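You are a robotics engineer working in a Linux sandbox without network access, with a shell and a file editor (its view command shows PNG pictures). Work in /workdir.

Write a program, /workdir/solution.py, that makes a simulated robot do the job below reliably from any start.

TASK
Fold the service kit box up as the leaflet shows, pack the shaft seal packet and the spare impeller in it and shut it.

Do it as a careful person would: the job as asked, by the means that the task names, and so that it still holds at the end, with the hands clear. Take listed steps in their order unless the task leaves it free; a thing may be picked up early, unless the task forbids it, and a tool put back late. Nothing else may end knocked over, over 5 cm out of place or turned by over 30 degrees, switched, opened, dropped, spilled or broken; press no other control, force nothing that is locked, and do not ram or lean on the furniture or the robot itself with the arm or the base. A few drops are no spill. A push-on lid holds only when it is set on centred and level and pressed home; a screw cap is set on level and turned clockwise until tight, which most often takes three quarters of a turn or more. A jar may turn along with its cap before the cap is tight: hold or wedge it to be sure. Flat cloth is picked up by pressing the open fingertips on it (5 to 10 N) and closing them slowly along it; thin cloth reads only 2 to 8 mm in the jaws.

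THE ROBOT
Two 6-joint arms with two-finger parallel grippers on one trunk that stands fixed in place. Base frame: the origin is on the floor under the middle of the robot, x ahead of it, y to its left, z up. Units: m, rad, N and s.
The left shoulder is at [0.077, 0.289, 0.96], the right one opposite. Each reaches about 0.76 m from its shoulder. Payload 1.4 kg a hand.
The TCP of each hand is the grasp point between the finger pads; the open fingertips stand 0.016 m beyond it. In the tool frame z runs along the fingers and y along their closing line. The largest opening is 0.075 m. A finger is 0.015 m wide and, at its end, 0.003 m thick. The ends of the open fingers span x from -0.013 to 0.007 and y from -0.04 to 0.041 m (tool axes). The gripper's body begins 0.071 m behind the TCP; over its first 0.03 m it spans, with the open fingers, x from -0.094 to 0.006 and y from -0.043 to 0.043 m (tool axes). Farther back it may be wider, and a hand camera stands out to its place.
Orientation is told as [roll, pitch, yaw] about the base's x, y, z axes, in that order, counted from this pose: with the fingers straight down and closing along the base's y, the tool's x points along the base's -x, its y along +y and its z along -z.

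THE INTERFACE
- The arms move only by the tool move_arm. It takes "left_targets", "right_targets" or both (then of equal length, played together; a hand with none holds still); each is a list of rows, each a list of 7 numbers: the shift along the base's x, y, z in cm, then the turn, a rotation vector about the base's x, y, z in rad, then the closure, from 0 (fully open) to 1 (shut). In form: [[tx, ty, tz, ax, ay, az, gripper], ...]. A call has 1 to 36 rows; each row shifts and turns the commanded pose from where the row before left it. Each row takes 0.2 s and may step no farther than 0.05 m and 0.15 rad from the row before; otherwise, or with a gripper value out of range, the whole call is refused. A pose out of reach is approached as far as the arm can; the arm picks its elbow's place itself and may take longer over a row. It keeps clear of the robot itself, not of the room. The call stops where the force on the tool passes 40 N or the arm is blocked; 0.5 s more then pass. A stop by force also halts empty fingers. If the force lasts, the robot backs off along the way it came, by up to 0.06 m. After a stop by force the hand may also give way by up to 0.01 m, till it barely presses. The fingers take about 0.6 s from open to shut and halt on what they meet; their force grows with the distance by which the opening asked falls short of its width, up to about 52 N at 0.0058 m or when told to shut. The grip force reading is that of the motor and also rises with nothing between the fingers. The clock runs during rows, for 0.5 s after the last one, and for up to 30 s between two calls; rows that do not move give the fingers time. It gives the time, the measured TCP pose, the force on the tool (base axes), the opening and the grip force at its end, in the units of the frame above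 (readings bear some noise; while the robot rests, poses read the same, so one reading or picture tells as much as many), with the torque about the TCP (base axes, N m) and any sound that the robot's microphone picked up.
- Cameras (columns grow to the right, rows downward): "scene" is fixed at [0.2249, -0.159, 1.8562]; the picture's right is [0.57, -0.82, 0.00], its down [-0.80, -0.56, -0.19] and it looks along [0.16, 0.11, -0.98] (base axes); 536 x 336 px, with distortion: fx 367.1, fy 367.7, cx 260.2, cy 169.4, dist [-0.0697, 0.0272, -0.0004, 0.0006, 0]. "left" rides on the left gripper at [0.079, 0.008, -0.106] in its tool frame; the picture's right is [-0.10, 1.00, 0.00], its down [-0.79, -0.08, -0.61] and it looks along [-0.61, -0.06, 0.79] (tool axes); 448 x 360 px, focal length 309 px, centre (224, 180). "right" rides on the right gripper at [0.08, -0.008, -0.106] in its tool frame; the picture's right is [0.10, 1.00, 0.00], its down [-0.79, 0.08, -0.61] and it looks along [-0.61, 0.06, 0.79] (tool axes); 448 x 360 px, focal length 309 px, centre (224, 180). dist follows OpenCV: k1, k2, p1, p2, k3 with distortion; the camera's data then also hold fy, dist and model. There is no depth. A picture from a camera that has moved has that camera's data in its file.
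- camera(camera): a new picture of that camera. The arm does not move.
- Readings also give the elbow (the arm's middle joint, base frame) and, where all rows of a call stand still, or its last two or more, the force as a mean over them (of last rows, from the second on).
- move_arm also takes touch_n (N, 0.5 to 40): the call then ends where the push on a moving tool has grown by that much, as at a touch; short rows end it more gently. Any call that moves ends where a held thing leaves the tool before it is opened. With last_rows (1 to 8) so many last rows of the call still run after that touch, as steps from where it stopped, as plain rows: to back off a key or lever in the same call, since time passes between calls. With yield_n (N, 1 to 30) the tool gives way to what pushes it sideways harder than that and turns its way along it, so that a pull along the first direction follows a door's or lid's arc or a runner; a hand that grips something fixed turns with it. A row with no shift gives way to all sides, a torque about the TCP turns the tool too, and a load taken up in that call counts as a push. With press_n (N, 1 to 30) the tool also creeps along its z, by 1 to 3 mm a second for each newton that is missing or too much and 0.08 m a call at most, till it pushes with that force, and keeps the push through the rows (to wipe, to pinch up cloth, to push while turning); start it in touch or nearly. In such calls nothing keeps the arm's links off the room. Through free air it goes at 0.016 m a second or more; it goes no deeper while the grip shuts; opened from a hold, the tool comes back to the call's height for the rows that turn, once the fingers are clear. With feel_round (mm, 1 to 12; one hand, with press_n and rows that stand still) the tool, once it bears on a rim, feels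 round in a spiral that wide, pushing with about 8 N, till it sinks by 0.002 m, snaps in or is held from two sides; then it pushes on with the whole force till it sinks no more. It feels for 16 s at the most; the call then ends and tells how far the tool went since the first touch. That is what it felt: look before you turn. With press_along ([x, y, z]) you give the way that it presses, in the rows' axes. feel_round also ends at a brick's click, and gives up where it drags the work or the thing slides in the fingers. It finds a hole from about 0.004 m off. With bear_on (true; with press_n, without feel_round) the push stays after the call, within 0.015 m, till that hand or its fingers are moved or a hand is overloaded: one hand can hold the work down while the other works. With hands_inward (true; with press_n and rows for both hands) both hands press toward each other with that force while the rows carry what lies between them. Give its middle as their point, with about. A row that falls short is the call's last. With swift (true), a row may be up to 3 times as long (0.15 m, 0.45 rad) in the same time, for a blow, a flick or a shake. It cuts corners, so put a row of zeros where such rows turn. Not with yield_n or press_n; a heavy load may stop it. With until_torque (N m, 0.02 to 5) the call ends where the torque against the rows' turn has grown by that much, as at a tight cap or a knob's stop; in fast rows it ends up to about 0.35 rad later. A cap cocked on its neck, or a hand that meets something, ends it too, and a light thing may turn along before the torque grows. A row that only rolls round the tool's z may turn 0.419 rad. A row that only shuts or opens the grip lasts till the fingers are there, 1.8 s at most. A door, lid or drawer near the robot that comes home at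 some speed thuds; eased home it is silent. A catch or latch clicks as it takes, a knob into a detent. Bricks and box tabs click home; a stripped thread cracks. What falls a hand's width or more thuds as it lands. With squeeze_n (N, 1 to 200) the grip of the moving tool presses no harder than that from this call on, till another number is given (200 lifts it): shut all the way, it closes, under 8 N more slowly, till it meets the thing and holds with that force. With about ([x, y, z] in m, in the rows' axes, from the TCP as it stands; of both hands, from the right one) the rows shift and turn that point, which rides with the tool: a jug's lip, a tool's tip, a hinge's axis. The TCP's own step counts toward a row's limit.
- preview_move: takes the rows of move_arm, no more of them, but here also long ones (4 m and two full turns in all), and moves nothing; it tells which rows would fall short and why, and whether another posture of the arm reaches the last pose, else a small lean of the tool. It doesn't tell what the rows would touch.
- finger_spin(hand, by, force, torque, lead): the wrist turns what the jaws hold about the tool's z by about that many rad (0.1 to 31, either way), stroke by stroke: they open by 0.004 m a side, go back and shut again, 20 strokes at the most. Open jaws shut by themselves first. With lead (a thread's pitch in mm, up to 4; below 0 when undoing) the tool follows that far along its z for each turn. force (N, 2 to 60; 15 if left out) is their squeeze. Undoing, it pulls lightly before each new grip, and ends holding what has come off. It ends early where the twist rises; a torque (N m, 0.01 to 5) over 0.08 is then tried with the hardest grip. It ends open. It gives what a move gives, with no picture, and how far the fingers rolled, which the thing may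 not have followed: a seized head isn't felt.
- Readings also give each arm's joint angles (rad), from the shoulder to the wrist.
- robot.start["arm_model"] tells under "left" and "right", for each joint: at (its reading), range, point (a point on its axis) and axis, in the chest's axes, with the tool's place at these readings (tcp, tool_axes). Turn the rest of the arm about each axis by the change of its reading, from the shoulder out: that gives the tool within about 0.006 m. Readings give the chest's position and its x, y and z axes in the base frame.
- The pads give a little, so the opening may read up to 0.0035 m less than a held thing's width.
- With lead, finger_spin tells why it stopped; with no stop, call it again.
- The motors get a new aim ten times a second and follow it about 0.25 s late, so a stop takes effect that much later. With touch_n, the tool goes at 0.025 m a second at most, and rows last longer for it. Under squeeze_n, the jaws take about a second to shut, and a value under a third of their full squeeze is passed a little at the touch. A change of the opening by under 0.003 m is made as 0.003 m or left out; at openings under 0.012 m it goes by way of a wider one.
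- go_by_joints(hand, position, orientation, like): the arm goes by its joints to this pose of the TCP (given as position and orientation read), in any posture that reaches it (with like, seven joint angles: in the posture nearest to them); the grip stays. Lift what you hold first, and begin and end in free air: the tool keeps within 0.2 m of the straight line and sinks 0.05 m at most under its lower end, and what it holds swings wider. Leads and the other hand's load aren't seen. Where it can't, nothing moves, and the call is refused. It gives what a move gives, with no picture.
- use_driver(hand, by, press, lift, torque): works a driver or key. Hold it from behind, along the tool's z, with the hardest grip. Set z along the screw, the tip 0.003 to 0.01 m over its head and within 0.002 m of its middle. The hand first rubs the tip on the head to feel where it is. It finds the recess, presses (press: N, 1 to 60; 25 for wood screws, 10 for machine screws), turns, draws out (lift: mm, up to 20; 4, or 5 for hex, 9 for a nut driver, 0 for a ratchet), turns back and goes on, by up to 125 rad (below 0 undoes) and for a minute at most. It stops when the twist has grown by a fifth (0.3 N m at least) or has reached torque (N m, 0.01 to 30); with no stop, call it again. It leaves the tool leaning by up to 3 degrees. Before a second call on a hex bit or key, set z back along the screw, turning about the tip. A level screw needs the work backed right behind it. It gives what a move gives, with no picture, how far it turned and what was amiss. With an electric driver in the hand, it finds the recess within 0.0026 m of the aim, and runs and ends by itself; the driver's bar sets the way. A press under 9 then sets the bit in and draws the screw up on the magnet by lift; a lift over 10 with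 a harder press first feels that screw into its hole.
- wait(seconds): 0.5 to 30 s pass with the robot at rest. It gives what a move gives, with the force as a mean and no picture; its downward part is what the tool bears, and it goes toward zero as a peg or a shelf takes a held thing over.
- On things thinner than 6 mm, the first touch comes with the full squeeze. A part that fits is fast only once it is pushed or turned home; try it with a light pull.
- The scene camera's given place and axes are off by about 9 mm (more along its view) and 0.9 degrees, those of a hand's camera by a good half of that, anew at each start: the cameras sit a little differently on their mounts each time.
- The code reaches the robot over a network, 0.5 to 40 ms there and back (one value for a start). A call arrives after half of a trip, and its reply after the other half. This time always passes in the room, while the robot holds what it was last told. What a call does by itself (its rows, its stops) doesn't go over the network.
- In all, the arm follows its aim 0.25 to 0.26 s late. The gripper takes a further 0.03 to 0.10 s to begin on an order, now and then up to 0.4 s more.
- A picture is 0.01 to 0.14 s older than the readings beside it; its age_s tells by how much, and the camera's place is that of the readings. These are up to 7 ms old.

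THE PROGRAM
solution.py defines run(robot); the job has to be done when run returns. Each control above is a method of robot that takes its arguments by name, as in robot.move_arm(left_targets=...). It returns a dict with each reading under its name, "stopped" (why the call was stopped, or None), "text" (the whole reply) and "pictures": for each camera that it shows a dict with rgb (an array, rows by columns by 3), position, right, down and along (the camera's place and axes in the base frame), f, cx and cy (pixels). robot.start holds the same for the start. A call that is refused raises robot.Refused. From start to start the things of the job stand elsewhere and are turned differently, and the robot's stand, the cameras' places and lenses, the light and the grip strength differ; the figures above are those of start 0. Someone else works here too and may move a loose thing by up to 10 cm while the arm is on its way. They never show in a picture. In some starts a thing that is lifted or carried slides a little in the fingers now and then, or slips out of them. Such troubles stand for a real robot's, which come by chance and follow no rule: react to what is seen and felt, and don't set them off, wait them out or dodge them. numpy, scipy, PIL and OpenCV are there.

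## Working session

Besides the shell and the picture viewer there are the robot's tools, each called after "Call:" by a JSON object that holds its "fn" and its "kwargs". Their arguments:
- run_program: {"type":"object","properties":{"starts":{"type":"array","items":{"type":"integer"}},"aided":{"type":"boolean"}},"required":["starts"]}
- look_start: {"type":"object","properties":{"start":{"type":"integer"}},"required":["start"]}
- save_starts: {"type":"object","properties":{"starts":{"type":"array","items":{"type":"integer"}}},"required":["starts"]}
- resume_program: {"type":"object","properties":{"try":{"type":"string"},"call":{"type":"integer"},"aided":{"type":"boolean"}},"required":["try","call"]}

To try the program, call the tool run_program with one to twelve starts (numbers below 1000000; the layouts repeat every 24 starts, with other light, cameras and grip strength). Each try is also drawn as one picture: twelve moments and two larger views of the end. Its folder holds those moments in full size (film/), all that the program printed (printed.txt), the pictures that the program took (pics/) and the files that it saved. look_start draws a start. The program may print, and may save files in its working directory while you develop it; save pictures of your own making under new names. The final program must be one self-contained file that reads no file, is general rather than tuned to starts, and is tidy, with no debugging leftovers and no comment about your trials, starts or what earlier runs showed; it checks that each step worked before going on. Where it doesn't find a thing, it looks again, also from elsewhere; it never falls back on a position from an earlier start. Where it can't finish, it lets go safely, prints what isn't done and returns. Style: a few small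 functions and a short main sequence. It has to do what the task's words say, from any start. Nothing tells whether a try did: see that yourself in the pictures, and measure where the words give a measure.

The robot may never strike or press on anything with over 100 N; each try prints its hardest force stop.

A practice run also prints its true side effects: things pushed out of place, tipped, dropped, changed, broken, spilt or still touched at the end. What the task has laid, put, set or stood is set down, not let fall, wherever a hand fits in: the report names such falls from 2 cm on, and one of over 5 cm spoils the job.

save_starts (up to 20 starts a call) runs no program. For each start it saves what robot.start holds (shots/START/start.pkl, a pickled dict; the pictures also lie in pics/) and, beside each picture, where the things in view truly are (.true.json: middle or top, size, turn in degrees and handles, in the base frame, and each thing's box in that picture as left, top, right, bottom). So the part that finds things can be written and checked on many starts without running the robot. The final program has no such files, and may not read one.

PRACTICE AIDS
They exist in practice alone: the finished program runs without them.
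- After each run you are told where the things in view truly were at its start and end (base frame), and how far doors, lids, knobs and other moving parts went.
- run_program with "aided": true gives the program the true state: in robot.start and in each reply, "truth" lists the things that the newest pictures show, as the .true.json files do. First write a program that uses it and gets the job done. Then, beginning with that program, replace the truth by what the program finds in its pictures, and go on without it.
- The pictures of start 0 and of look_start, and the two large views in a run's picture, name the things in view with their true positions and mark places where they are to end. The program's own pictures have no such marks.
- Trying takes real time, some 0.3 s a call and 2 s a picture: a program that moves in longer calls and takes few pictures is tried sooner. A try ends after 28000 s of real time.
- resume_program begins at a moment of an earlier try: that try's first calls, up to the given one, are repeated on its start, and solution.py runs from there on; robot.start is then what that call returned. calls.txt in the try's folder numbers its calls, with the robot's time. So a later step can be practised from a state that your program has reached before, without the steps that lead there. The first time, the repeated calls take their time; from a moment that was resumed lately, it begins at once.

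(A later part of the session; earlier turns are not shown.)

```bash
cd /workdir; cat dev/p5.py dev/p6.py
```

```text
from p4 import *

# ---------------------------------------------------------------- the lid

LID_TORQUE, FLAP_TORQUE = 230.0, 190.0


def lift_lid(rig):
    """Take the lid by its raised flap and lift it, with the back wall, far enough for a finger to get behind it."""
    def route(slide, side, lean, backs=(0, 0, 30, 58)):
        stations = []
        for k, back in enumerate(backs):
            flap = rig.belief.angle("flap") + np.interp(back, (0, 58), (12, -8))
            R, t = panel_frame(rig, "flap", back=back, flap=flap)
            stations.append(Station(R @ vec(slide, FLAP + 22, CARD / 2) + t, jaws_across(Y, side, lean, back + flap - 90),
                                    0 if k else 50, TIP, None, min(back / 12, 1.3) * turn(X, back) @ Z))
        return stations

    choices = list(product((-35, 0, 35), (0, 180), range(-24, 25, 6)))
    name, choice = team_up(rig, choices, route, [(lean / 35) ** 2 + abs(slide) / 300 for slide, _, lean in choices],
                           grips(rig, ("side+", "side-"), 8, {"back": 60}, {"back": 80}, {"back": 95}))
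    first, *stations = route(*choice, np.r_[0, 4:59:6])
    rig.to(name, first.place - 30 * first.axes[:, 2], first.axes, width=first.opening)
    rig.to(name, first.place)
    rig.play()
    if not nip(rig, name):
        raise Stuck("the lid's flap was missed")
    for s in stations:
        rig.to(name, s.place, s.axes, s.force)
    rig.stay(name, 25)
    rig.play()
    rig.debug("held", name)
    back_off(rig, name, stations[5:])
    rig.jaws(name, 50)
    rig.to(name, stations[5].place + 50 * Z + 20 * Y)
    rig.play()
    rig.debug("lifted", name)
    rig.belief.expect("back", 20, 8)
    return name


def on_lid(rig, back, lid, radius, slide, axes, sliding=0.0):
    """The shut fingers on the lid's outer face, some way from its crease, with the force that it takes to fold it."""
    R, t = panel_frame(rig, "lid", back=back, lid=lid)
    place = R @ vec(slide, LID + radius, 0) + t
    if back < 90:
        place = R @ vec(slide, FLAP, 0) + t - (FLAP - LID - radius) * Z
    torque = LID_TORQUE * max(min(lid / 14, 1), np.clip((back - 50) / 40, 0, 1) * radius / (radius + 53))
    return Station(place, axes, SHUT, TIP + 4 * np.sign(-axes[1, 1]) * Y, None, torque / radius * (R @ (Z - sliding * Y)))


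def on_wall(side, slide, axes, force=0.0):
    """The shut fingers against the front wall (-1) or the back wall (1)."""
    return Station(vec(slide, side * (END + CARD / 2), 43), axes, SHUT, TIP - 4 * side * np.sign(axes[1, 1]) * Y,
                   -side * Y, -side * force * Y)


def on_flap(rig, lid, flap, slide, axes):
    """One finger on the flap's outer face, with the force that bends both it and the lid; the other is over the lid."""
    R, t = panel_frame(rig, "flap", back=90, lid=lid, flap=flap)
    across = FLAP_TORQUE * np.clip((flap - rig.belief.angle("flap")) / 42, 0, 1) / 28
    along = (np.interp(flap, (60, 64, 85, 95), (0, 200, 200, 250)) - across * (28 + 143 * np.cos(flap * DEG))) / (143 * np.sin(flap * DEG))
    return Station(R @ vec(slide, FLAP + 29, 0) + t, axes, 40, finger(-Y, axes, 41), None, R @ vec(0, along, across))


def push_back_up(rig, name):
    """While the other hand still holds the box, push the back wall upright and hold it till its crease has set."""
    def route(slide, side, lean, tilt, backs=(30, 60, 90)):
        stations = [on_lid(rig, back, 0, 125, slide, jaws_across(Y, side, lean, tilt)) for back in backs]
        return [s._replace(force=1.3 * turn(X, back - 20) @ Z) for s, back in zip(stations, backs)]

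    choice = best_route(rig, name, list(product((-35, 0, 35), (0, 180), range(-24, 25, 6), (-20, -27))), route)
    stations = route(*choice, np.r_[rig.belief.angle("back") - 2:90:7, 90])
    stations.append(stations[-1]._replace(place=stations[-1].place - 12 * Y))
    rig.arms[name].point = stations[0].point
    rig.travel(name, stations[0].place + 90 * Z + 40 * Y, stations[0].axes, SHUT)
    rig.to(name, stations[0].place + 30 * Y)
    sweep(rig, {name: slack_start(stations)}, 30)
    back_off(rig, name, stations[3:])
    rig.to(name, stations[3].place + 70 * Z)
    withdraw(rig, name, other(name))
    rig.belief.expect("back", 42, 6)


def best_route(rig, name, choices, route):
    routes = [route(*choice) for choice in choices]
    score = rate(rig, name, np.array([[s.place for s in r] for r in routes]), np.array([[s.axes for s in r] for r in routes]),
                 np.array([s.force for s in routes[0]]), SHUT)[0] - [(c[2] / 35) ** 2 + abs(c[0]) / 300 for c in choices]
    print(name, round(score.max(), 2), choices[score.argmax()])
    return choices[score.argmax()]


# the angles of the back wall and the lid, and how far from the lid's crease the finger pushes
LOWER = [(42, 0, 125), (54, 0, 125), (64, 0, 125), (74, 0, 125), (83, 0, 125), (90, 0, 125), (90, 5, 112), (90, 12, 98),
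         (90, 20, 85), (90, 28, 73), (90, 36, 63), (90, 43, 55), (90, 48, 50), (90, 54, 44)]
# the angles of the lid and its flap
TUCK = [(42, 54), (53, 56), (60, 62), (61, 70), (62, 78), (63, 86), (64, 94), (65, 101), (67, 105), (70, 105), (73, 103)]


def tuck_lid(rig):
    """One hand brings the lid down from behind and then backs the box, while the other tucks the flap in."""
    def rear_route(slide, side, lean, steps=[LOWER[k] for k in (0, 5, 9, -1)]):
        axes = jaws_across(Y, side, lean, -27)
        return [on_lid(rig, *step, slide, axes, 0.45) for step in steps] + [on_wall(1, slide, axes, 7)]

    def front_route(slide, side, lean, steps=[TUCK[k] for k in (0, 8, -1)]):
        axes = jaws_across(-Y, side, lean, -30)
        return [on_wall(-1, slide, axes)] + [on_flap(rig, *step, slide, axes) for step in steps]

    rear, front = sorted(HANDS, key=lambda name: -rig.local(rig.arms[name].shoulder)[1])
    choices = list(product((-20, 0, 20), (0, 180), range(-24, 25, 6)))
    pushing, tucking = best_route(rig, rear, choices, rear_route), best_route(rig, front, choices, front_route)
    stop, start = front_route(*tucking)[0], rear_route(*pushing)[0]
    approach(rig, front, stop.place + 70 * Z - 30 * Y, stop.axes)
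    approach(rig, rear, start.place + 90 * Z + 45 * Y, start.axes)
    (stop, *tuck), (*lower, backing) = front_route(*tucking, TUCK), rear_route(*pushing, LOWER)
    for name, s, behind in ((front, stop, -18 * Y), (rear, lower[0], 35 * Y)):
        rig.jaws(name, SHUT)
        rig.arms[name].point = s.point
        rig.to(name, s.place + behind)
    rig.play()
    sweep(rig, {rear: lower[:12], front: [stop._replace(force=-0.6 * (s.force @ Y) * Y) for s in lower[:12]]}, 0)
    rig.to(front, stop.place - 35 * Y, force=0 * Z)
    rig.to(front, vec(tucking[0], -115, 165))
    rig.play()
    sweep(rig, {rear: lower[11:] + lower[-1:] * 2, front: tuck[:1] * 3 + tuck[1:3]}, 0)
    round_corner = [backing._replace(place=backing.place + offset, normal=None, force=0 * Z)
                    for offset in (vec(0, -25, 45), vec(0, 30, 40), vec(0, 30, 0), vec(0, 10, 0))]
    sweep(rig, {rear: round_corner + [backing._replace(force=-(s.force[1] + 0.5) * Y) for s in tuck[2:]],
                front: tuck[2:3] * 4 + tuck[2:]}, 0)
    rig.debug("tucked", front)
    rig.arms[front].point = finger(Y, stop.axes, 41)
    level = jaws_across(-Y, *tucking[1:], 3)
    rig.to(front, R=level, force=-4 * Z, width=56)
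    rig.to(rear, force=-1.5 * Y)
    rig.play(may_slip=True)
    rig.debug("shifted", front)
    rig.arms[front].point = finger(Y, level, 57)
    rig.to(front, vec(tucking[0], -35, 55), force=-7 * Z, speed=20)
    rig.to(front, force=-13 * Z)
    rig.stay(front, 40)
    rig.play(may_slip=True)
    rig.debug("pressed", front)
    rig.to(rear, backing.place + 20 * Y, force=0 * Z)
    withdraw(rig, rear, front)


def lid_angle(rig):
    """The slope of the lid as seen from the side, 90 being level."""
    for panel in ("back", "lid", "flap", "wing+", "wing-"):
        rig.belief.expect(panel, 90, 2)
    name = peer(rig, 110 * Z, 110, (0, 165, 180, 195))
    measure(rig, name, "lid")
    withdraw(rig, name)
    return rig.belief.angle("back") + rig.belief.angle("lid") - 90


def press_lid(rig):
    holds = pins(rig, np.array([vec(x, -35, 60) for x in (-30, 0, 30)]), opening=SHUT)
    scores = np.array([rate(rig, name, holds.tips[:, None], holds.axes[:, None], -HOLD * Z[None])[0] for name in HANDS])
    hand, j = np.unravel_index(scores.argmax(), scores.shape)
    take_hold(rig, HANDS[hand], holds, j)
    rig.stay(HANDS[hand], 30)
    rig.play()
    withdraw(rig, HANDS[hand])


def shut_lid(rig):
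    tuck_lid(rig)
    for _ in range(3):
        angle = lid_angle(rig)
        if angle > 85:
            return
        if angle < 65:
            for panel, rest in (("back", 52), ("lid", 52), ("flap", 45)):
                rig.belief.expect(panel, rest, 8)
            raise Stuck("the lid has sprung open")
        press_lid(rig)
    raise Stuck("the lid does not go right down")
from p5 import *

# ---------------------------------------------------------------- the job


def map_table(rig, overview):
    box = rig.box_cells(overview.eye)
    table = overview.find_table(box)
    rig.table, rig.leaflet = filled(table), overview.find_leaflet(box, table)
    if rig.leaflet.any():
        rig.leaflet_distance = distance_to(rig.leaflet)
        toward = GRID[rig.leaflet] - rig.belief.origin
        rig.leaflet_lean = 0.4 * unit(toward[np.linalg.norm(toward, axis=1).argmin()] * [1, 1, 0])


def survey(rig):
    """Find the blank, learn the errors of both arms and of the scene camera on it, and map the table."""
    belief, before = rig.belief, rig.robot.start["pictures"]["scene"]
    hidden = rig.hidden(View(before))
    withdraw(rig, *HANDS)
    picture = rig.picture("scene")
    picture = dict(picture, rgb=np.where(hidden[..., None], picture["rgb"], before["rgb"]))
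    overview = rig.overview("scene", picture, hidden)
    place, yaw, _ = overview.find_box(vec(420, 100, TABLE), range(-180, 180, 4), belief.angles, 400)
    place, yaw, agrees = overview.find_box(place, yaw + np.arange(-4, 4.1), belief.angles, 30)
    if agrees < 0.7:
        raise Stuck("the blank is not to be seen")
    belief.place_box(place, yaw)
    rig.use_box_frame()
    map_table(rig, overview)
    for name in HANDS:
        calibrate(rig, name)
        withdraw(rig, name)
    rig.scene_shift = (belief.origin - place) * [1, 1, 0]
    map_table(rig, rig.overview("scene", picture, hidden))
    look_down(rig, *VANTAGES[0])
    rig.table = filled(rig.table | rig.overview("right").find_table(rig.table))
    rig.table_depth = distance_to(~rig.table) - distance_to(rig.table)
    rig.items = {item: (vec(550, -100, TABLE), 0) for item in SIZES}
    for item in SIZES:
        find_item(rig, item)


# Where the arms can do each step: poses of the box (x, y, yaw) that span such a region, the handiest first.
# Then the points of the box that need the table under them, with the margin that each wants.
BAYS = {
    "sides": ([(405, 70, 62), (400, 0, 60), (385, 160, 55), (455, 130, 75), (430, 20, 74), (360, 50, 58), (420, 170, 64)],
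              [(-149, 0, 35), (149, 0, 35), (0, 50, 60)]),
    "ear-": ([(405, 70, 55), (400, -70, 25), (400, 60, 28), (500, -40, 30), (385, 160, 55), (440, 110, 68), (380, 0, 62)],
             [(0, 20, 60)]),
    "ear+": ([(375, -10, 12), (345, -60, 30), (345, 50, 12), (350, 85, -5), (400, -60, 15), (400, 35, -5), (425, -20, -5)],
             [(0, 20, 60), (0, 160, 40)]),
    "front": ([(412, 60, 27), (350, -50, 30), (360, 130, 20), (420, 130, 30), (470, 50, 20), (450, -50, 0), (370, 90, 0)],
              [(0, -195, 35), (-45, -72, 20), (0, 20, 60)]),
    "back ear+": ([(412, 60, 27), (360, -40, 30), (370, 130, 10), (435, 50, 25), (430, 135, 25), (400, 130, 42)],
                  [(0, 20, 60)]),
    "flap": ([(412, 60, 27), (405, -60, 25), (405, 95, 28), (420, 110, 40), (500, -50, 22), (490, 50, 28), (420, -60, 40)],
             [(0, 326, 35), (0, 200, 60), (0, 0, 50)]),
    "wing-": ([(485, 0, 39), (440, -80, 42), (445, 110, 45), (480, 130, 55), (560, -50, 29), (560, 10, 36), (510, -70, 32)],
              [(-136, 215, 35), (0, 0, 50)]),
    "wing+": ([(485, 0, 39), (434, -70, 25), (434, 35, 25), (470, 35, 38), (525, -30, 40), (500, 40, 41), (445, -10, 12)],
              [(0, 215, 60), (0, 0, 50)]),
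    "back": ([(420, 40, 10), (400, 130, 5), (455, 50, 10), (450, 130, 22), (440, -30, 0), (370, -30, 5), (435, 10, 23)],
             [(-86, 0, 15), (0, 0, 60)]),
    "lid": ([(415, 30, 12), (360, -60, 25), (360, 85, 15), (420, 70, 25), (460, -10, 10), (440, -60, 0), (400, 40, 0)],
            [(-60, -60, 15), (0, 0, 60)]),
}
POSE_SCALE = vec(14, 14, 4)
ROLLED = np.array([90 * (n.startswith(("side", "front")) or n in ("top", "inner")) for n in NAMES])


def best_pose(rig, bay, now, angles):
    """The pose in a bay where the box is well borne and clear of the leaflet; the present one if it will do."""
    corners, supports = (np.array(part, float) for part in BAYS[bay])
    poses = np.random.default_rng(0).dirichlet(np.full(len(corners), 0.2), 1500) @ corners
    outside = np.linalg.norm((poses - now) / POSE_SCALE, axis=1).min() > 1
    poses = np.r_[[now], poses]

    def placed(points):
        return poses[:, None] * [1, 1, 0] + points @ expm(poses[:, 2:] * DEG * Z).swapaxes(1, 2)

    overhang = np.maximum(supports[:, 2] - lookup(rig.table_depth, placed(supports * [1, 1, 0])), 0).sum(1)
    leaflet = lookup(rig.leaflet_distance, placed(box_outline(0 * Z, 0, angles)[::8]), 999).min(1)
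    cost = overhang / 12 + (np.maximum(70 - leaflet, 0) / 30) ** 2 + np.linalg.norm((poses - corners[0]) / POSE_SCALE, axis=1) / 15
    cost[0] += 99 if outside else -0.9
    return poses[cost.argmin()]


def swept(start, goal, angles):
    """The cells that the box passes over between two poses."""
    return silhouette([hull for x, y, yaw in np.linspace(start, goal, 8) for hull in box_hulls(vec(x, y, TABLE), yaw, angles)])


def reserve_room(rig):
    """Mark the part of the table that the box will need."""
    rig.reserved, now = rig.box_cells(), rig.belief.pose
    for k, bay in enumerate(BAYS):
        angles = ROLLED * (k > list(BAYS).index("front"))
        before, now = now, best_pose(rig, bay, now, angles)
        rig.reserved |= swept(before, now, angles)


def clear_way(rig, way):
    """Put aside any item that lies in the way."""
    for item in list(rig.items):
        if np.linalg.norm(item_place(rig, item)) < 75:
            continue
        see_item(rig, item, "scene", 130)
        if lookup(distance_to(way), rig.items[item][0][None]) < np.linalg.norm(SIZES[item][:2]) / 2 + 18:
            park(rig, item, rig.reserved | way)


def bring_box(rig, bay):
    """Move the box to where the arms can do the next step."""
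    for _ in range(8):
        now = rig.belief.pose
        goal = best_pose(rig, bay, now, rig.belief.angles)
        if np.linalg.norm((goal - now) / POSE_SCALE) < 1:
            return
        print("bring", bay, now, goal)
        clear_way(rig, swept(now, goal, rig.belief.angles))
        walls = [wall for wall in ("side+", "side-") if rig.belief.angle(wall) > 75]
        if walls:
            slide_box(rig, goal, grips(rig, walls))
        else:
            drag_blank(rig, now + (goal - now) / max(1, np.linalg.norm((goal - now) / vec(130, 130, 28))))
    raise Stuck("the box could not be brought within reach")


def make_room(rig):
    reserve_room(rig)
    clear_way(rig, rig.reserved)


def fold_side(rig, panel):
    fold_flap(rig, panel, pins(rig, BASE_PLACES, {panel: 152}), 152, 82)


def fold_wing(rig, panel):
    if panel == "wing-":
        holds = pins(rig, LID_PLACES, {panel: 138})
    else:
        holds = pins(rig, WING_HOLDS, {panel: 138}, opening=SHUT)
    fold_flap(rig, panel, holds, 152, 84)


def turn_ear(rig, m, n):
    panel = ("front" if n < 0 else "back") + " ear" + "+-"[m < 0]
    fold_ear(rig, m, n, grips(rig) if (m, n) == (1, 1) else pins(rig, np.r_[BASE_PLACES[::2], LID_PLACES], {panel: 141}))


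def fold_front(rig):
    fold_flap(rig, "front", pins(rig, FRONT_HOLDS), 92, 22)


def fold_inner(rig):
    roll_front(rig, pins(rig, FRONT_HOLDS))


def fold_lid_flap(rig):
    holds = pins(rig, LID_PLACES, {"flap": 105})
    foremost = holds.tips[:, 1] + OPEN / 2 * np.abs(holds.axes[:, 1, 1])
    fold_flap(rig, "flap", holds._replace(cost=holds.cost + np.maximum(190 - foremost, 0) / 40), 105, 40)


def raise_back(rig):
    push_back_up(rig, lift_lid(rig))
    name = peer(rig, vec(0, 90, 150), 130, (165, 180, 195, 210))
    measure(rig, name, "back")
    withdraw(rig, name)
    if rig.belief.angle("back") < 30:
        raise Stuck("the back wall does not stay up")


STEPS = [
    ("make room on the table", None, make_room),
    ("fold the left side wall up", "sides", fold_side, "side-"),
    ("fold the right side wall up", "sides", fold_side, "side+"),
    ("turn the left front ear in", "ear-", turn_ear, -1, -1),
    ("turn the right front ear in", "ear+", turn_ear, 1, -1),
    ("fold the front wall up", "front", fold_front),
    ("roll the inner wall in till its tabs click", "front", fold_inner),
    ("turn the right back ear in", "back ear+", turn_ear, 1, 1),
    ("turn the left back ear in", "flap", turn_ear, -1, 1),
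    ("fold the lid's flap", "flap", fold_lid_flap),
    ("fold the lid's left wing", "wing-", fold_wing, "wing-"),
    ("fold the lid's right wing", "wing+", fold_wing, "wing+"),
    ("fold the back wall up", "back", raise_back),
    ("pack the seal packet", "lid", pack, "packet"),
    ("pack the impeller", "lid", pack, "impeller"),
    ("shut the lid", "lid", shut_lid),
]


def let_go(rig):
    """Stop whatever was going on and take both hands away, the higher one first."""
    for name, arm in rig.arms.items():
        if rig.rows[name]:
            arm.rest()
            rig.adrift.add(name)
        rig.rows[name] = []
    withdraw(rig, *sorted(HANDS, key=lambda name: -rig.at(name)[0][2]))


def find_box_again(rig):
    belief = rig.belief
    place, yaw, agrees = rig.overview("scene").find_box(belief.origin, belief.x[3] + np.arange(-40, 41, 2), belief.angles, 160)
    print("again", place, yaw, round(agrees, 2))
    if agrees > 0.7 and np.linalg.norm((vec(*place[:2], yaw) - belief.pose) / POSE_SCALE) > 2:
        belief.place_box(place, yaw)
        rig.use_box_frame()
    belief.loosen(6, 2)


def attempt(rig, bay, step, *arguments):
    """Do a step; after a setback let go, look at the box again and try in another way."""
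    for rig.retries in range(4):
        try:
            if rig.retries:
                let_go(rig)
                find_box_again(rig)
            if bay:
                bring_box(rig, bay)
            return step(rig, *arguments)
        except Stuck as trouble:
            setback = trouble
            rig.debug(f"SETBACK {trouble}", "left")
    raise setback
```

```bash
cd /workdir; cat dev/p1b.py dev/p4.py; cat dev/devkit.py
```

```text
from p1 import *


# ---------------------------------------------------------------- the table seen from above

CELL = 4.0
GRID = np.stack([*np.meshgrid(np.arange(0, 1000, CELL), np.arange(-600, 720, CELL), indexing="ij"),
                 np.full((250, 330), TABLE)], -1)


def cells(points):
    """Column and row in the grid."""
    return ((points[..., :2] - GRID[0, 0, :2]) / CELL)[..., ::-1]


def disc(radius):
    return cv2.getStructuringElement(cv2.MORPH_ELLIPSE, (2 * int(radius) + 1,) * 2)


def grown(mask, radius):
    return cv2.dilate(mask.astype(np.uint8), disc(radius)) > 0


def blobs(mask, smallest_radius):
    """The connected parts of a mask, largest first, without what is thin."""
    count, labels, stats, _ = cv2.connectedComponentsWithStats(
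        cv2.morphologyEx(mask.astype(np.uint8), cv2.MORPH_OPEN, disc(smallest_radius)))
    return [labels == 1 + i for i in np.argsort(-stats[1:, cv2.CC_STAT_AREA])[:12]]


def filled(mask):
    """The convex hull of a mask."""
    hull = np.zeros(mask.shape, np.uint8)
    if mask.any():
        cv2.fillConvexPoly(hull, cv2.convexHull(cv2.findNonZero(mask.astype(np.uint8))), 1)
    return hull > 0


def distance_to(mask):
    return CELL * cv2.distanceTransform((~mask).astype(np.uint8), cv2.DIST_L2, 5)


def table_tone(warmth, lightness):
    """Warmth and lightness of the table, which is the coolest large and bright area."""
    bright = lightness > np.percentile(lightness, 90) - 0.6
    counts, edges = np.histogram(warmth[bright], np.arange(-0.6, 1, 0.01))
    counts = gaussian_filter(counts.astype(float), 1.5)
    peaks = (counts >= np.roll(counts, 1)) & (counts >= np.roll(counts, -1)) & (counts > 0.3 * counts.max())
    tone = edges[peaks.argmax()] + 0.005
    return tone, np.median(lightness[bright & (np.abs(warmth - tone) < 0.03)])


SIZES = {"packet": vec(70, 50, 18), "impeller": vec(54, 54, 16)}


def item_hulls(item, origin, yaw):
    """The corners of the packet, or points round the impeller's two rims."""
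    if item == "packet":
        rim = np.array([heading(a) for a in (45, 135, 225, 315)]) * SIZES[item] / np.sqrt(2)
    else:
        rim = np.array([heading(a) for a in range(0, 360, 30)]) * SIZES[item] / 2
    return [vec(*origin[:2], TABLE) + np.r_[rim, rim + SIZES[item] * Z] @ turn(Z, yaw).T]


def silhouette(hulls, eye=1e7 * Z):
    """The grid cells that convex pieces hide from an eye, or else that lie under them."""
    mask = np.zeros(GRID.shape[:2], np.uint8)
    for hull in hulls:
        ray = hull - eye
        spots = cells(eye + ray * (TABLE - eye[2]) / np.minimum(ray[:, 2:], -10))
        cv2.fillConvexPoly(mask, cv2.convexHull(np.round(16 * spots).astype(np.int32)), 1, shift=4)
    return mask > 0


def lookup(image, points, outside=0.0):
    return sample(image, cells(points), outside)


class Overview:
    """A picture laid out on the table's plane, in tones relative to the table's own."""

    def __init__(self, view, height, hidden, bare):
        self.eye = view.position - (height - TABLE) * Z
        uv = view.project(GRID + (height - TABLE) * Z)
        self.seen = (sample(hidden.astype(np.float32), uv, 1) < 0.5) & ((GRID - self.eye) @ view.axes[:, 2] > 30)
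        warmth, lightness, self.yellowness = (sample(image, uv) for image in tones(view))
        self.clipped, glare = sample(view.rgb.max(2), uv) > 244, sample(view.rgb[..., 2], uv) > 246
        if bare is None or np.sum(bare & self.seen & ~glare) < 300:
            bare = (GRID[..., 0] > 300) & (GRID[..., 0] < 750) & (np.abs(GRID[..., 1]) < 400)
        bare = bare & self.seen & ~glare
        tone = table_tone(warmth[bare], lightness[bare]) if bare.any() else (0, 0)
        self.warmth, self.lightness = np.where(glare, 0, warmth - tone[0]), lightness - tone[1]
        pale = np.interp(sample(view.rgb[..., 0], uv), (235, 252), (0.33, 0.2))
        self.card = np.where(self.lightness > -1.6, np.clip((self.warmth - pale) / 0.1, -1, 1), -0.3) * self.seen

    def match(self, evidence, hulls, origin, yaws, within):
        """The place and yaw at which a thing's silhouette covers the most evidence, and how much of it agrees."""
        column, row = np.clip(np.round(cells(origin)), 0, vec(*GRID.shape[1::-1]) - 1).astype(int)
        origin, best = GRID[row, column], (-np.inf,)
        near = np.pad((np.linalg.norm(GRID - origin, axis=2) < within)[1:-1, 1:-1], 1)
        for yaw in yaws:
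            shape = silhouette(hulls(origin, yaw), self.eye)
            kernel = 2 * shape.astype(np.float32) - grown(shape, 4)
            rows, columns = np.nonzero(kernel)
            top, left = rows.min(initial=row), columns.min(initial=column)
            kernel = kernel[top:rows.max(initial=row) + 1, left:columns.max(initial=column) + 1]
            response = cv2.filter2D(evidence.astype(np.float32), -1, kernel, anchor=(int(column - left), int(row - top)),
                                    borderType=cv2.BORDER_CONSTANT)
            i, j = np.unravel_index(np.where(near, response, -np.inf).argmax(), near.shape)
            if response[i, j] > best[0]:
                best = response[i, j], yaw, GRID[i, j] + CELL * vec(peak(*response[i - 1:i + 2, j]), peak(*response[i, j - 1:j + 2]), 0)
        _, yaw, place = best
        shape = silhouette(hulls(place, yaw), self.eye)
        return place, yaw, np.sum(evidence[shape] > 0.3) / max(np.sum(shape & self.seen), 0.4 * shape.sum(), 1)

    def find_box(self, origin, yaws, angles, within):
        return self.match(self.card, lambda place, yaw: box_hulls(place, yaw, angles), origin, yaws, within)

    def find_angle(self, belief, panel):
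        """The angle of one crease that best explains where card is seen; near the expected one if in doubt."""
        def evidence(angle):
            angles = np.where(np.array(NAMES) == panel, angle, belief.angles)
            shape = silhouette(box_hulls(vec(*belief.x[:2], TABLE), belief.x[3], angles), self.eye)
            return self.card[shape].sum() - 0.5 * abs(angle - belief.angle(panel))

        return max(range(0, 111, 5), key=evidence)

    def find_item(self, item, origin, allowed, within, on_card=False):
        """The blue packet or the brass impeller."""
        colour = -self.warmth - 0.06 if item == "packet" else self.warmth - 0.05
        if on_card and item == "impeller":
            colour = self.yellowness - np.median(self.yellowness[self.card >= self.card.max()]) - 0.05
        evidence = np.clip(colour / 0.08, 0, 1) * (self.seen & allowed)
        for reach in (within, 30):
            origin, yaw, agrees = self.match(evidence, lambda place, yaw: item_hulls(item, place, yaw), origin,
                                             range(0, 180 if item == "packet" else 1, 4), reach)
        return origin, yaw, agrees

    def find_table(self, box):
        """The part of the table's top that is in view, given the cells that the box hides."""
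        bare = self.seen & (self.lightness > -0.6) & (np.abs(self.warmth) < 0.06)
        near = grown(box, 25)
        return max(blobs(bare | box, 3), key=lambda blob: np.sum(blob & bare & near), default=box) | box

    def find_leaflet(self, box, table):
        cream = self.seen & (self.lightness > -0.6) & (self.warmth > 0.08) & ~grown(box, 5)
        cream &= filled(table | (GRID[..., 0] + GRID[..., 1] / 2 > 700))
        cream = cv2.morphologyEx(cream.astype(np.uint8), cv2.MORPH_OPEN, disc(1)) > 0
        parts, near = blobs(cream | grown(cream, 10) & self.clipped, 2), distance_to(box) < 350
        return filled(max(parts, key=lambda part: np.sum(part & near & filled(table)), default=np.zeros_like(box)))
from p3 import *

# ---------------------------------------------------------------- the packet and the impeller

LEANS = np.arange(-10, 46, 5)
PACKED = {"packet": vec(31, 3, CARD), "impeller": vec(-41, 3, CARD)}

# a hand, its place over the table, and how far its fingers lean ahead
VANTAGES = [("right", 350, -170, -5), ("right", 450, -170, 22), ("left", 450, 80, 22), ("right", 440, -40, 0),
            ("right", 500, -300, 15), ("left", 380, 150, 0)]


def see_item(rig, item, camera, within):
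    """Look for an item on the table round its last known place, and tell whether it was seen."""
    overview = rig.overview(camera)
    allowed = ~grown(~rig.table, 2) & ~grown(rig.box_cells(overview.eye) | rig.leaflet, 2)
    place, yaw, agrees = overview.find_item(item, rig.items[item][0], allowed, within)
    print("see", item, camera, place[:2], yaw, round(agrees, 2))
    if agrees > 0.6:
        rig.items[item] = place, yaw
    return agrees > 0.6


def look_down(rig, name, x, y, lean):
    """Take a hand to where its camera has a wide view of the table."""
    rig.arms[name].point = TIP
    rig.travel(name, rig.local(vec(x, y, 920)), rig.axes.T @ leaning(0, lean) @ upright(180), width=OPEN)
    rig.stay(name)
    rig.play()


def find_item(rig, item):
    """Look from above, and then with each hand from several places."""
    withdraw(rig, *HANDS)
    if see_item(rig, item, "scene", 1000):
        return
    for name, *vantage in VANTAGES:
        look_down(rig, name, *vantage)
        seen = see_item(rig, item, name, 1000)
        withdraw(rig, name)
        if seen:
            return
    raise Stuck(f"the {item} is not to be seen")


def item_place(rig, item):
    return rig.local(rig.items[item][0]) * [1, 1, 0]


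def free_room(rig, item, keep_clear):
    """For each grid cell, the distance to the table's edge or to whatever else is there."""
    others = [hull for n, pose in rig.items.items() if n != item for hull in item_hulls(n, *pose)]
    return distance_to(~rig.table | rig.leaflet | rig.box_cells() | silhouette(others) | keep_clear)


def grasp_paths(rig, item, name, places, sides):
    """For each place, camera side and lean: the fingertips' place, the tool axes, and a score for going down there."""
    axes = np.array([[leaning(side, -lean) @ upright(side) for lean in LEANS] for side in sides])
    tips = places[:, None, None] + 7 * axes[..., 2] / -axes[..., 2:, 2] + (7 + 6 * np.abs(axes[..., 2:, 0])) * Z
    axes = np.broadcast_to(axes, tips.shape + (3,))
    score = rate(rig, name, tips[..., None, :] + [0 * Z, 70 * Z], np.stack([axes] * 2, -3), np.zeros((2, 3)))[0]
    others = [rig.local(item_hulls(n, *pose)[0]) for n, pose in rig.items.items() if n != item]
    points = np.concatenate([raised_card(rig)] + [hull[hull[:, 2] > 8] for hull in others])
    room = np.array([clearance(points, t, a, 66) for t, a in zip(tips, axes)])
    return tips, axes, score - np.abs(LEANS - 10) / 150 - np.maximum(1.5 - room / 4, 0)


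def plan_carry(rig, item, goals, goal_sides, goal_cost):
    """The best hand, and its poses for picking up and for setting down, which share one lean."""
    yaw = rig.items[item][1] - rig.belief.x[3]
    sides = (yaw, yaw + 180) if item == "packet" else range(0, 360, 15)
    best = (-np.inf,)
    for name in HANDS:
        *pick, first = grasp_paths(rig, item, name, item_place(rig, item)[None], sides)
        *put, second = grasp_paths(rig, item, name, goals, goal_sides)
        second = second - np.reshape(goal_cost, (-1, 1, 1))
        for k in range(len(LEANS)):
            i, j = (np.unravel_index(s[..., k].argmax(), s.shape[:2]) + (k,) for s in (first, second))
            score = min(first[i], second[j]) + 0.1 * (first[i] + second[j])
            if score > best[0]:
                best = score, name, [a[i] for a in pick], [a[j] for a in put], goals[j[0]]
    return best


def pick_up(rig, item, name, tip, axes):
    """Close the jaws on the item with the fingertips down on the table, and lift it a little."""
    rig.to(name, tip + 28 * Z, axes)
    rig.to(name, tip, force=-1.5 * Z, speed=40)
    rig.stay(name)
    rig.play()
    rig.debug("down", name)
    if rig.at(name)[0][2] > tip[2] + 9:
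        raise Stuck(f"a finger came down on the {item}")
    rig.to(name, force=0 * Z)
    rig.jaws(name, 0)
    rig.play(squeeze_n=20)
    rig.debug("gripped", name)
    if abs(rig.arms[name].opening - SIZES[item][1]) > 9:
        raise Stuck(f"the {item} is not in the jaws")
    rig.to(name, tip + 25 * Z)


def set_down(rig, item, name, tip, axes):
    """Lower the item till it bears, and let go."""
    rig.to(name, tip + 14 * Z, axes)
    rig.to(name, tip, force=-2.5 * Z, speed=25)
    rig.stay(name, 2)
    rig.play()
    rig.debug("set", name)
    if abs(rig.arms[name].opening - SIZES[item][1]) > 9:
        raise Stuck(f"the {item} has slipped out")
    rig.to(name, force=0 * Z)
    rig.jaws(name, 66)
    rig.to(name, tip + 80 * Z)
    rig.play()


def carry(rig, item, goals, goal_sides, goal_cost=0):
    """Take an item to the best of the goals, low over the table. Tells whether any could be reached."""
    for _ in range(5):
        score, name, (tip, axes), put, goal = plan_carry(rig, item, goals, goal_sides, goal_cost)
        print("carry", item, name, round(score, 2), tip, axes[:, 2] * 10, put[0], put[1][:, 0] * 10)
        if score < 0.25:
            return False
        rig.arms[name].point = TIP
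        if np.linalg.norm(rig.at(name)[0] - tip - 65 * Z) < 14 and np.linalg.norm(logm(rig.at(name)[1] @ axes.T)) < 0.4:
            break
        withdraw(rig, other(name))
        rig.travel(name, tip + 65 * Z, axes, width=OPEN)
        rig.stay(name)
        rig.play()
        if not see_item(rig, item, name, 130):
            find_item(rig, item)
    else:
        raise Stuck(f"the {item} could not be closed in on")
    pick_up(rig, item, name, tip, axes)
    share = np.linspace(0, 1, 30)[:, None]
    over_card = cdist((tip + share * (put[0] - tip))[:, :2], raised_card(rig)[:-1, :2]).min(1, initial=999) < 70
    if over_card.any():
        rig.to(name, tip + share[max(over_card.argmax() - 1, 0)] * (put[0] - tip) + 25 * Z, speed=100)
        rig.to(name, rig.at(name, commanded=True)[0] + 48 * Z)
    rig.travel(name, put[0] + (73 if over_card.any() else 25) * Z, put[1])
    rig.stay(name)
    rig.play()
    rig.debug("carried", name)
    set_down(rig, item, name, *put)
    turned = logm(put[1] @ axes.T)[2] / DEG
    rig.items[item] = rig.origin + rig.axes @ goal, rig.items[item][1] + turned
    rig.debug("left", name)
    return True


def draw_in(rig, item):
    """Press a fingertip on an item that is too far off to be gripped, and draw it nearer."""
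    room, best = free_room(rig, item, False), (-np.inf,)
    place, home = rig.items[item][0], rig.arms["right"].shoulder
    for name, roll, lean, toward, far in product(HANDS, (90, -90), (50, 56, 62, 68), range(-60, 61, 15), range(50, 211, 40)):
        path = place - np.linspace(0.3, 1, 6)[:, None] * far * heading(bearing(place - home) + toward)
        radial = bearing(place - rig.arms[name].shoulder)
        axes = rig.axes.T @ leaning(radial, lean) @ upright(radial + roll)
        tips = rig.local(np.array([place, path[-1]])) + SIZES[item] * Z + axes @ (TIP - finger(-Z, axes, OPEN))
        score = (rate(rig, name, tips, np.array([axes] * 2), np.array([-5 * Z] * 2))[0] - lean / 200 - far / 1000
                 - max(np.linalg.norm((path[-1] - home)[:2]) - 515, 0) / 80 - max(50 - lookup(room, path).min(), 0) / 5)
        if score > best[0]:
            best = score, name, axes, rig.local(path[-1]) - rig.local(place)
    score, name, axes, shift = best
    print("draw", item, name, round(score, 2), shift)
    rig.arms[name].point = finger(-Z, axes, OPEN)
    rig.travel(name, item_place(rig, item) + 75 * Z + 0.2 * shift, axes, width=OPEN)
    rig.stay(name)
    rig.play()
    before = item_place(rig, item)
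    if see_item(rig, item, name, 130) and np.linalg.norm(item_place(rig, item) - before) < 35:
        top = item_place(rig, item) + SIZES[item] * Z
        rig.to(name, top + 25 * Z)
        rig.to(name, top, speed=30)
        rig.to(name, force=-5 * Z)
        rig.to(name, force=2 * unit(shift) - 5 * Z)
        rig.to(name, top + shift, speed=40)
        rig.to(name, force=-5 * Z)
        rig.play()
        rig.debug("drawn", name)
    withdraw(rig, name)
    find_item(rig, item)


def park(rig, item, keep_clear=False):
    """Put an item on a free spot that the right hand reaches with ease."""
    for _ in range(4):
        room = free_room(rig, item, keep_clear)[::5, ::5]
        spots = GRID[::5, ::5]
        cost = (np.maximum(np.linalg.norm((spots - rig.arms["right"].shoulder)[..., :2], axis=2) - 480, 0) / 200
                + np.linalg.norm(spots - rig.items[item][0], axis=2) / 1500 + np.maximum(62 - room, 0) / 25)
        best = np.argsort(cost, None)[:6]
        if carry(rig, item, rig.local(spots.reshape(-1, 3)[best]) * [1, 1, 0], range(0, 360, 30), cost.flat[best] / 2):
            return withdraw(rig, *HANDS)
        draw_in(rig, item)
    raise Stuck(f"the {item} could not be moved")


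def lies_in_box(rig, item):
    name = peer(rig, PACKED[item] + 110 * Z, -10, (0, 150, 180, 210))
    floor = (np.abs(rig.local(GRID)[..., :2]) < (SIDE, END)).all(-1)
    place, _, agrees = rig.overview(name).find_item(item, rig.origin, floor, 80, on_card=True)
    print("inside", item, name, rig.local(place), round(agrees, 2))
    withdraw(rig, name)
    return agrees > 0.35


def pack(rig, item):
    """Set an item down in the box, unless it has slipped into it already."""
    if not (rig.retries and lies_in_box(rig, item)):
        if not carry(rig, item, PACKED[item][None], (0, 180)):
            park(rig, item)
            carry(rig, item, PACKED[item][None], (0, 180))
        if not lies_in_box(rig, item):
            raise Stuck(f"the {item} is not in the box")
    del rig.items[item]
import sys,os,pickle,glob,time,numpy as np,cv2
np.set_printoptions(precision=1,suppress=True,linewidth=220)
SHORT={'left side':'side-','right side':'side+','left front ear':'front ear-','right front ear':'front ear+','left back ear':'back ear-','right back ear':'back ear+',
 'front wall':'front','wall top':'top','inner wall':'inner','back wall':'back','lid':'lid','lid flap':'flap','left lid wing':'wing-','right lid wing':'wing+'}
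AB={'side-':'s-','side+':'s+','front ear-':'fe-','front ear+':'fe+','back ear-':'be-','back ear+':'be+','front':'fr','top':'tp','inner':'in','back':'bk','lid':'ld','flap':'fl','wing-':'w-','wing+':'w+'}
class Spy:
    "wraps the robot: counts calls, keeps the truth"
    def __init__(s,robot):
        s.r=robot; s.start=robot.start; s.Refused=robot.Refused; s.T={}; s.n=0; s.pics=[]; s.take(robot.start)
    def take(s,r):
        if 'clock' in r: s.clock=r['clock']
        if 'left_position' in r: s.last=r
        t=r.get('truth',[]); t=t if isinstance(t,list) else t['things']
        for x in t: n=x['name'].replace('service kit box ',''); s.T[SHORT.get(n,n)]=x
    def __getattr__(s,k):
        f=getattr(s.r,k)
        def g(**kw):
            r=f(**kw); s.n+=1; s.take(r)
            if k!='preview_move':
                odd=[l for l in r['text'].split('\n') if l and not l.startswith(('stops so far','left_','right_','clock','chest','left joints','right joints'))]
                if odd and k!='camera': print('   !',s.n,str(odd)[:300])
            if k=='camera': s.pics.append(dict(n=s.n,cam=kw['camera'],pic=r['pictures'][kw['camera']],r={a:b for a,b in s.last.items() if a.startswith(('left_','right_'))},T=dict(s.T)))
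            return r
        return g
    def ang(s,n): return s.T[n]['now']
    def box(s): b=s.T['service kit box']; return np.array(b['centre'])*1000,b['yaw']
def show(rig,tag,hands='',est=False):
    s=rig.robot; o=[f'{s.n} {tag}']
    for h,a in rig.arms.items():
        if h[0] in hands: o.append(f"{h[0]}:"+'%.0f,%.0f,%.0f'%tuple(rig.at(h)[0])+' P%.0f,%.0f,%.0f'%tuple(rig.push(h))+f" w{a.opening:.1f} g{s.last[h+'_grasp_force']:.0f}")
    if 'service kit box' in s.T:
        c,y=s.box(); b=np.r_[c,y,s.T['service kit box']['tilt']]; old=s.__dict__.setdefault('old',{})
        if est or np.abs(b-old.get('b',0)).max()>2.5: o.append(f"box{c.round().astype(int)} {y:.0f} t{b[4]:.0f}"); old['b']=b
        for n,t in s.T.items():
            if 'now' in t and (abs(t['now']-old.get(n,0))>1 or est and abs(t['now'])>1.5): o.append(f"{AB[n]}={t['now']:.0f}"); old[n]=t['now']
    if est: o.append(f"| est{rig.belief.x[:4]} "+' '.join(f"{AB[n]}={rig.belief.angle(n):.0f}" for n in AB if abs(rig.belief.angle(n))>0.9))
    print(*o)
def key(r): return f"{r['clock']:.1f}_"+'_'.join(f'{v:.3f}' for v in list(r['left_position'])+list(r['right_position']))
def staged(robot,Rig,stages):
    "runs the stages; after each one a checkpoint is saved, which a resumed run picks up"
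    sys.stdout=open('log.txt','w',buffering=1)
    spy=Spy(robot); first=0; rig=None
    if robot.start['clock']>0:
        best=None
        for f in glob.glob('/workdir/dev/ck/*.key'):
            v=np.loadtxt(f); d=abs(v[0]-spy.clock)*0.003+np.abs(v[1:]-np.r_[spy.last['left_position'],spy.last['right_position']]).sum()
            if best is None or d<best[0]: best=(d,f)
        print('resume',best); rig,name,spy.T,spy.n=pickle.load(open(best[1][:-4]+'.pkl','rb')); rig.robot=spy; spy.take(robot.start); rig.note(robot.start)
        for h,a in rig.arms.items(): a.cal=rig.belief.x[rig.belief.CAL[h]]
        first=[f.__name__ for f in stages].index(name)+1
    else: rig=Rig(spy)
    try:
        for f in stages[first:]:
            f(rig); spy.take(spy.wait(seconds=0.5)); show(rig,'== '+f.__name__,est=True)
            rig.robot=None; p=f"/workdir/dev/ck/{os.path.basename(os.getcwd())}_{f.__name__}"
            pickle.dump((rig,f.__name__,spy.T,spy.n),open(p+'.pkl','wb')); rig.robot=spy
            np.savetxt(p+'.key',np.r_[spy.clock,spy.last['left_position'],spy.last['right_position']])
    except Exception:
        import traceback; print(traceback.format_exc()[-1500:]); show(rig,'failed','lr',True)
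    pickle.dump(spy.pics,open('pics.pkl','wb'))
```

```bash
cd /workdir; cat dev/sb.sh dev/sec.sh; nproc; free -g | head -2; ls runs | tail -12; dev/sb.sh 113
```

```text
#!/bin/bash
# setbacks of a batch
for d in /workdir/runs/$1_*; do echo "--- $(basename $d): $(grep -o '== [a-z]*' $d/log.txt | tail -1)"; grep -E 'SETBACK|Error|   ! ' $d/log.txt | grep -v "heard: click" | sed 's/ l:.*//' | cut -c1-${2:-170} | head -${3:-12}; done
#!/bin/bash
# sec.sh RUN_startK FROM TO : log lines between two call numbers
awk -v a=$2 -v b=$3 '{n=($1=="!")?$2:$1; if(n+0>0 && n==n+0) c=n} c>=a && c<=b' /workdir/runs/$1/log.txt | sed 's/| est.*//; s/ w[0-9.]* g[0-2] / /; s/ w[0-9.]* g[0-2]$//' | cut -c1-${4:-150}
2
               total        used        free      shared  buff/cache   available
Mem:               3           0           3           0           0           3
112_start18
112_start2
112_start20
112_start77
113_start11
113_start18
113_start20
113_start21
113_start23
113_start4
113_start77
113_start8
--- 113_start11: == 
52 SETBACK the impeller is not in the jaws
   ! 282 ['stopped in row 9 (right hand): the force on the tool passed its limit at 40 N (the readings are from after the stop); the commanded pose is now the measured on
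282 SETBACK a move was cut short: stopped in row 9 (right hand): the force on the tool passed its limit at 40 N (the readings are from after the stop); the commanded pose
   ! 285 ['stopped in row 4 (right hand): the held thing left the tool; the commanded pose is now the measured one']
323 SETBACK the front does not stay folded
   ! 355 ['stopped in row 13 (right hand): the held thing left the tool; the commanded pose is now the measured one']
   ! 365 ['stopped in row 5 (right hand): the held thing left the tool; the commanded pose is now the measured one']
   ! 367 ['stopped in row 1 (right hand): the held thing left the tool; the commanded pose is now the measured one']
   ! 368 ['stopped in row 6 (right hand): the force on the tool passed its limit at 40 N (the readings are from after the stop); the commanded pose is now the measured on
368 SETBACK a move was cut short: stopped in row 6 (right hand): the force on the tool passed its limit at 40 N (the readings are from after the stop); the commanded pose
   ! 409 ['stopped in row 12 (right hand): the held thing left the tool; the commanded pose is now the measured one']
434 SETBACK the tabs did not click
--- 113_start18: == 
   ! 308 ['stopped in row 9 (right hand): the held thing left the tool; the commanded pose is now the measured one']
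   ! 363 ['stopped in row 16 (right hand): the arm was blocked (hand on something outside); the commanded pose is now the measured one']
363 SETBACK a move was cut short: stopped in row 16 (right hand): the arm was blocked (hand on something outside); the commanded pose is now the measured one
   ! 370 ['stopped in row 16 (right hand): the arm was blocked (hand on something outside); the commanded pose is now the measured one']
370 SETBACK a move was cut short: stopped in row 16 (right hand): the arm was blocked (hand on something outside); the commanded pose is now the measured one
   ! 377 ['stopped in row 16 (right hand): the arm was blocked (hand on something outside); the commanded pose is now the measured one']
377 SETBACK a move was cut short: stopped in row 16 (right hand): the arm was blocked (hand on something outside); the commanded pose is now the measured one
   ! 384 ['stopped in row 16 (right hand): the arm was blocked (hand on something outside); the commanded pose is now the measured one']
384 SETBACK a move was cut short: stopped in row 16 (right hand): the arm was blocked (hand on something outside); the commanded pose is now the measured one
--- 113_start20: == 
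134 SETBACK the side- does not stay folded
215 SETBACK the box's outline is not to be seen
227 SETBACK the box's outline is not to be seen
240 SETBACK the box's outline is not to be seen
250 SETBACK the box's outline is not to be seen
--- 113_start21: == 
   ! 283 ['stopped in row 1 (right hand): the held thing left the tool; the commanded pose is now the measured one']
   ! 338 ['stopped in row 10 (right hand): the arm was blocked (hand on something outside); the commanded pose is now the measured one']
338 SETBACK a move was cut short: stopped in row 10 (right hand): the arm was blocked (hand on something outside); the commanded pose is now the measured one
347 SETBACK the box's outline is not to be seen
353 SETBACK the box's outline is not to be seen
   ! 361 ['stopped in row 16 (right hand): the arm was blocked (hand on something outside); the commanded pose is now the measured one']
361 SETBACK a move was cut short: stopped in row 16 (right hand): the arm was blocked (hand on something outside); the commanded pose is now the measured one
--- 113_start23: == shut
37 SETBACK the impeller is not in the jaws
273 SETBACK the box's outline is not to be seen
--- 113_start4: == 
   ! 253 ['stopped in row 4 (right hand): the held thing left the tool; the commanded pose is now the measured one']
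   ! 254 ['stopped in row 2 (right hand): the held thing left the tool; the commanded pose is now the measured one']
   ! 255 ['stopped in row 2 (right hand): the held thing left the tool; the commanded pose is now the measured one']
   ! 256 ['stopped in row 2 (right hand): the held thing left the tool; the commanded pose is now the measured one']
   ! 257 ['stopped in row 2 (right hand): the held thing left the tool; the commanded pose is now the measured one']
   ! 258 ['stopped in row 2 (right hand): the held thing left the tool; the commanded pose is now the measured one']
   ! 309 ['stopped in row 16 (right hand): the arm was blocked (hand on something outside); the commanded pose is now the measured one']
309 SETBACK a move was cut short: stopped in row 16 (right hand): the arm was blocked (hand on something outside); the commanded pose is now the measured one
377 SETBACK a flap could not be lifted
501 SETBACK the back wall does not stay up
511 SETBACK the box's outline is not to be seen
524 SETBACK the box's outline is not to be seen
--- 113_start77: == shut
   ! 282 ['stopped in row 13 (right hand): the held thing left the tool; the commanded pose is now the measured one']
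   ! 404 ['right hand out of reach, approached as far as the arm can: row 19 (row 19: the arm would meet the other arm; short by 0.005 m and 0.017 rad)']
--- 113_start8: == 
56 SETBACK the packet could not be closed in on
257 SETBACK the box's outline is not to be seen
263 SETBACK the box's outline is not to be seen
269 SETBACK the box's outline is not to be seen
275 SETBACK the box's outline is not to be seen
```

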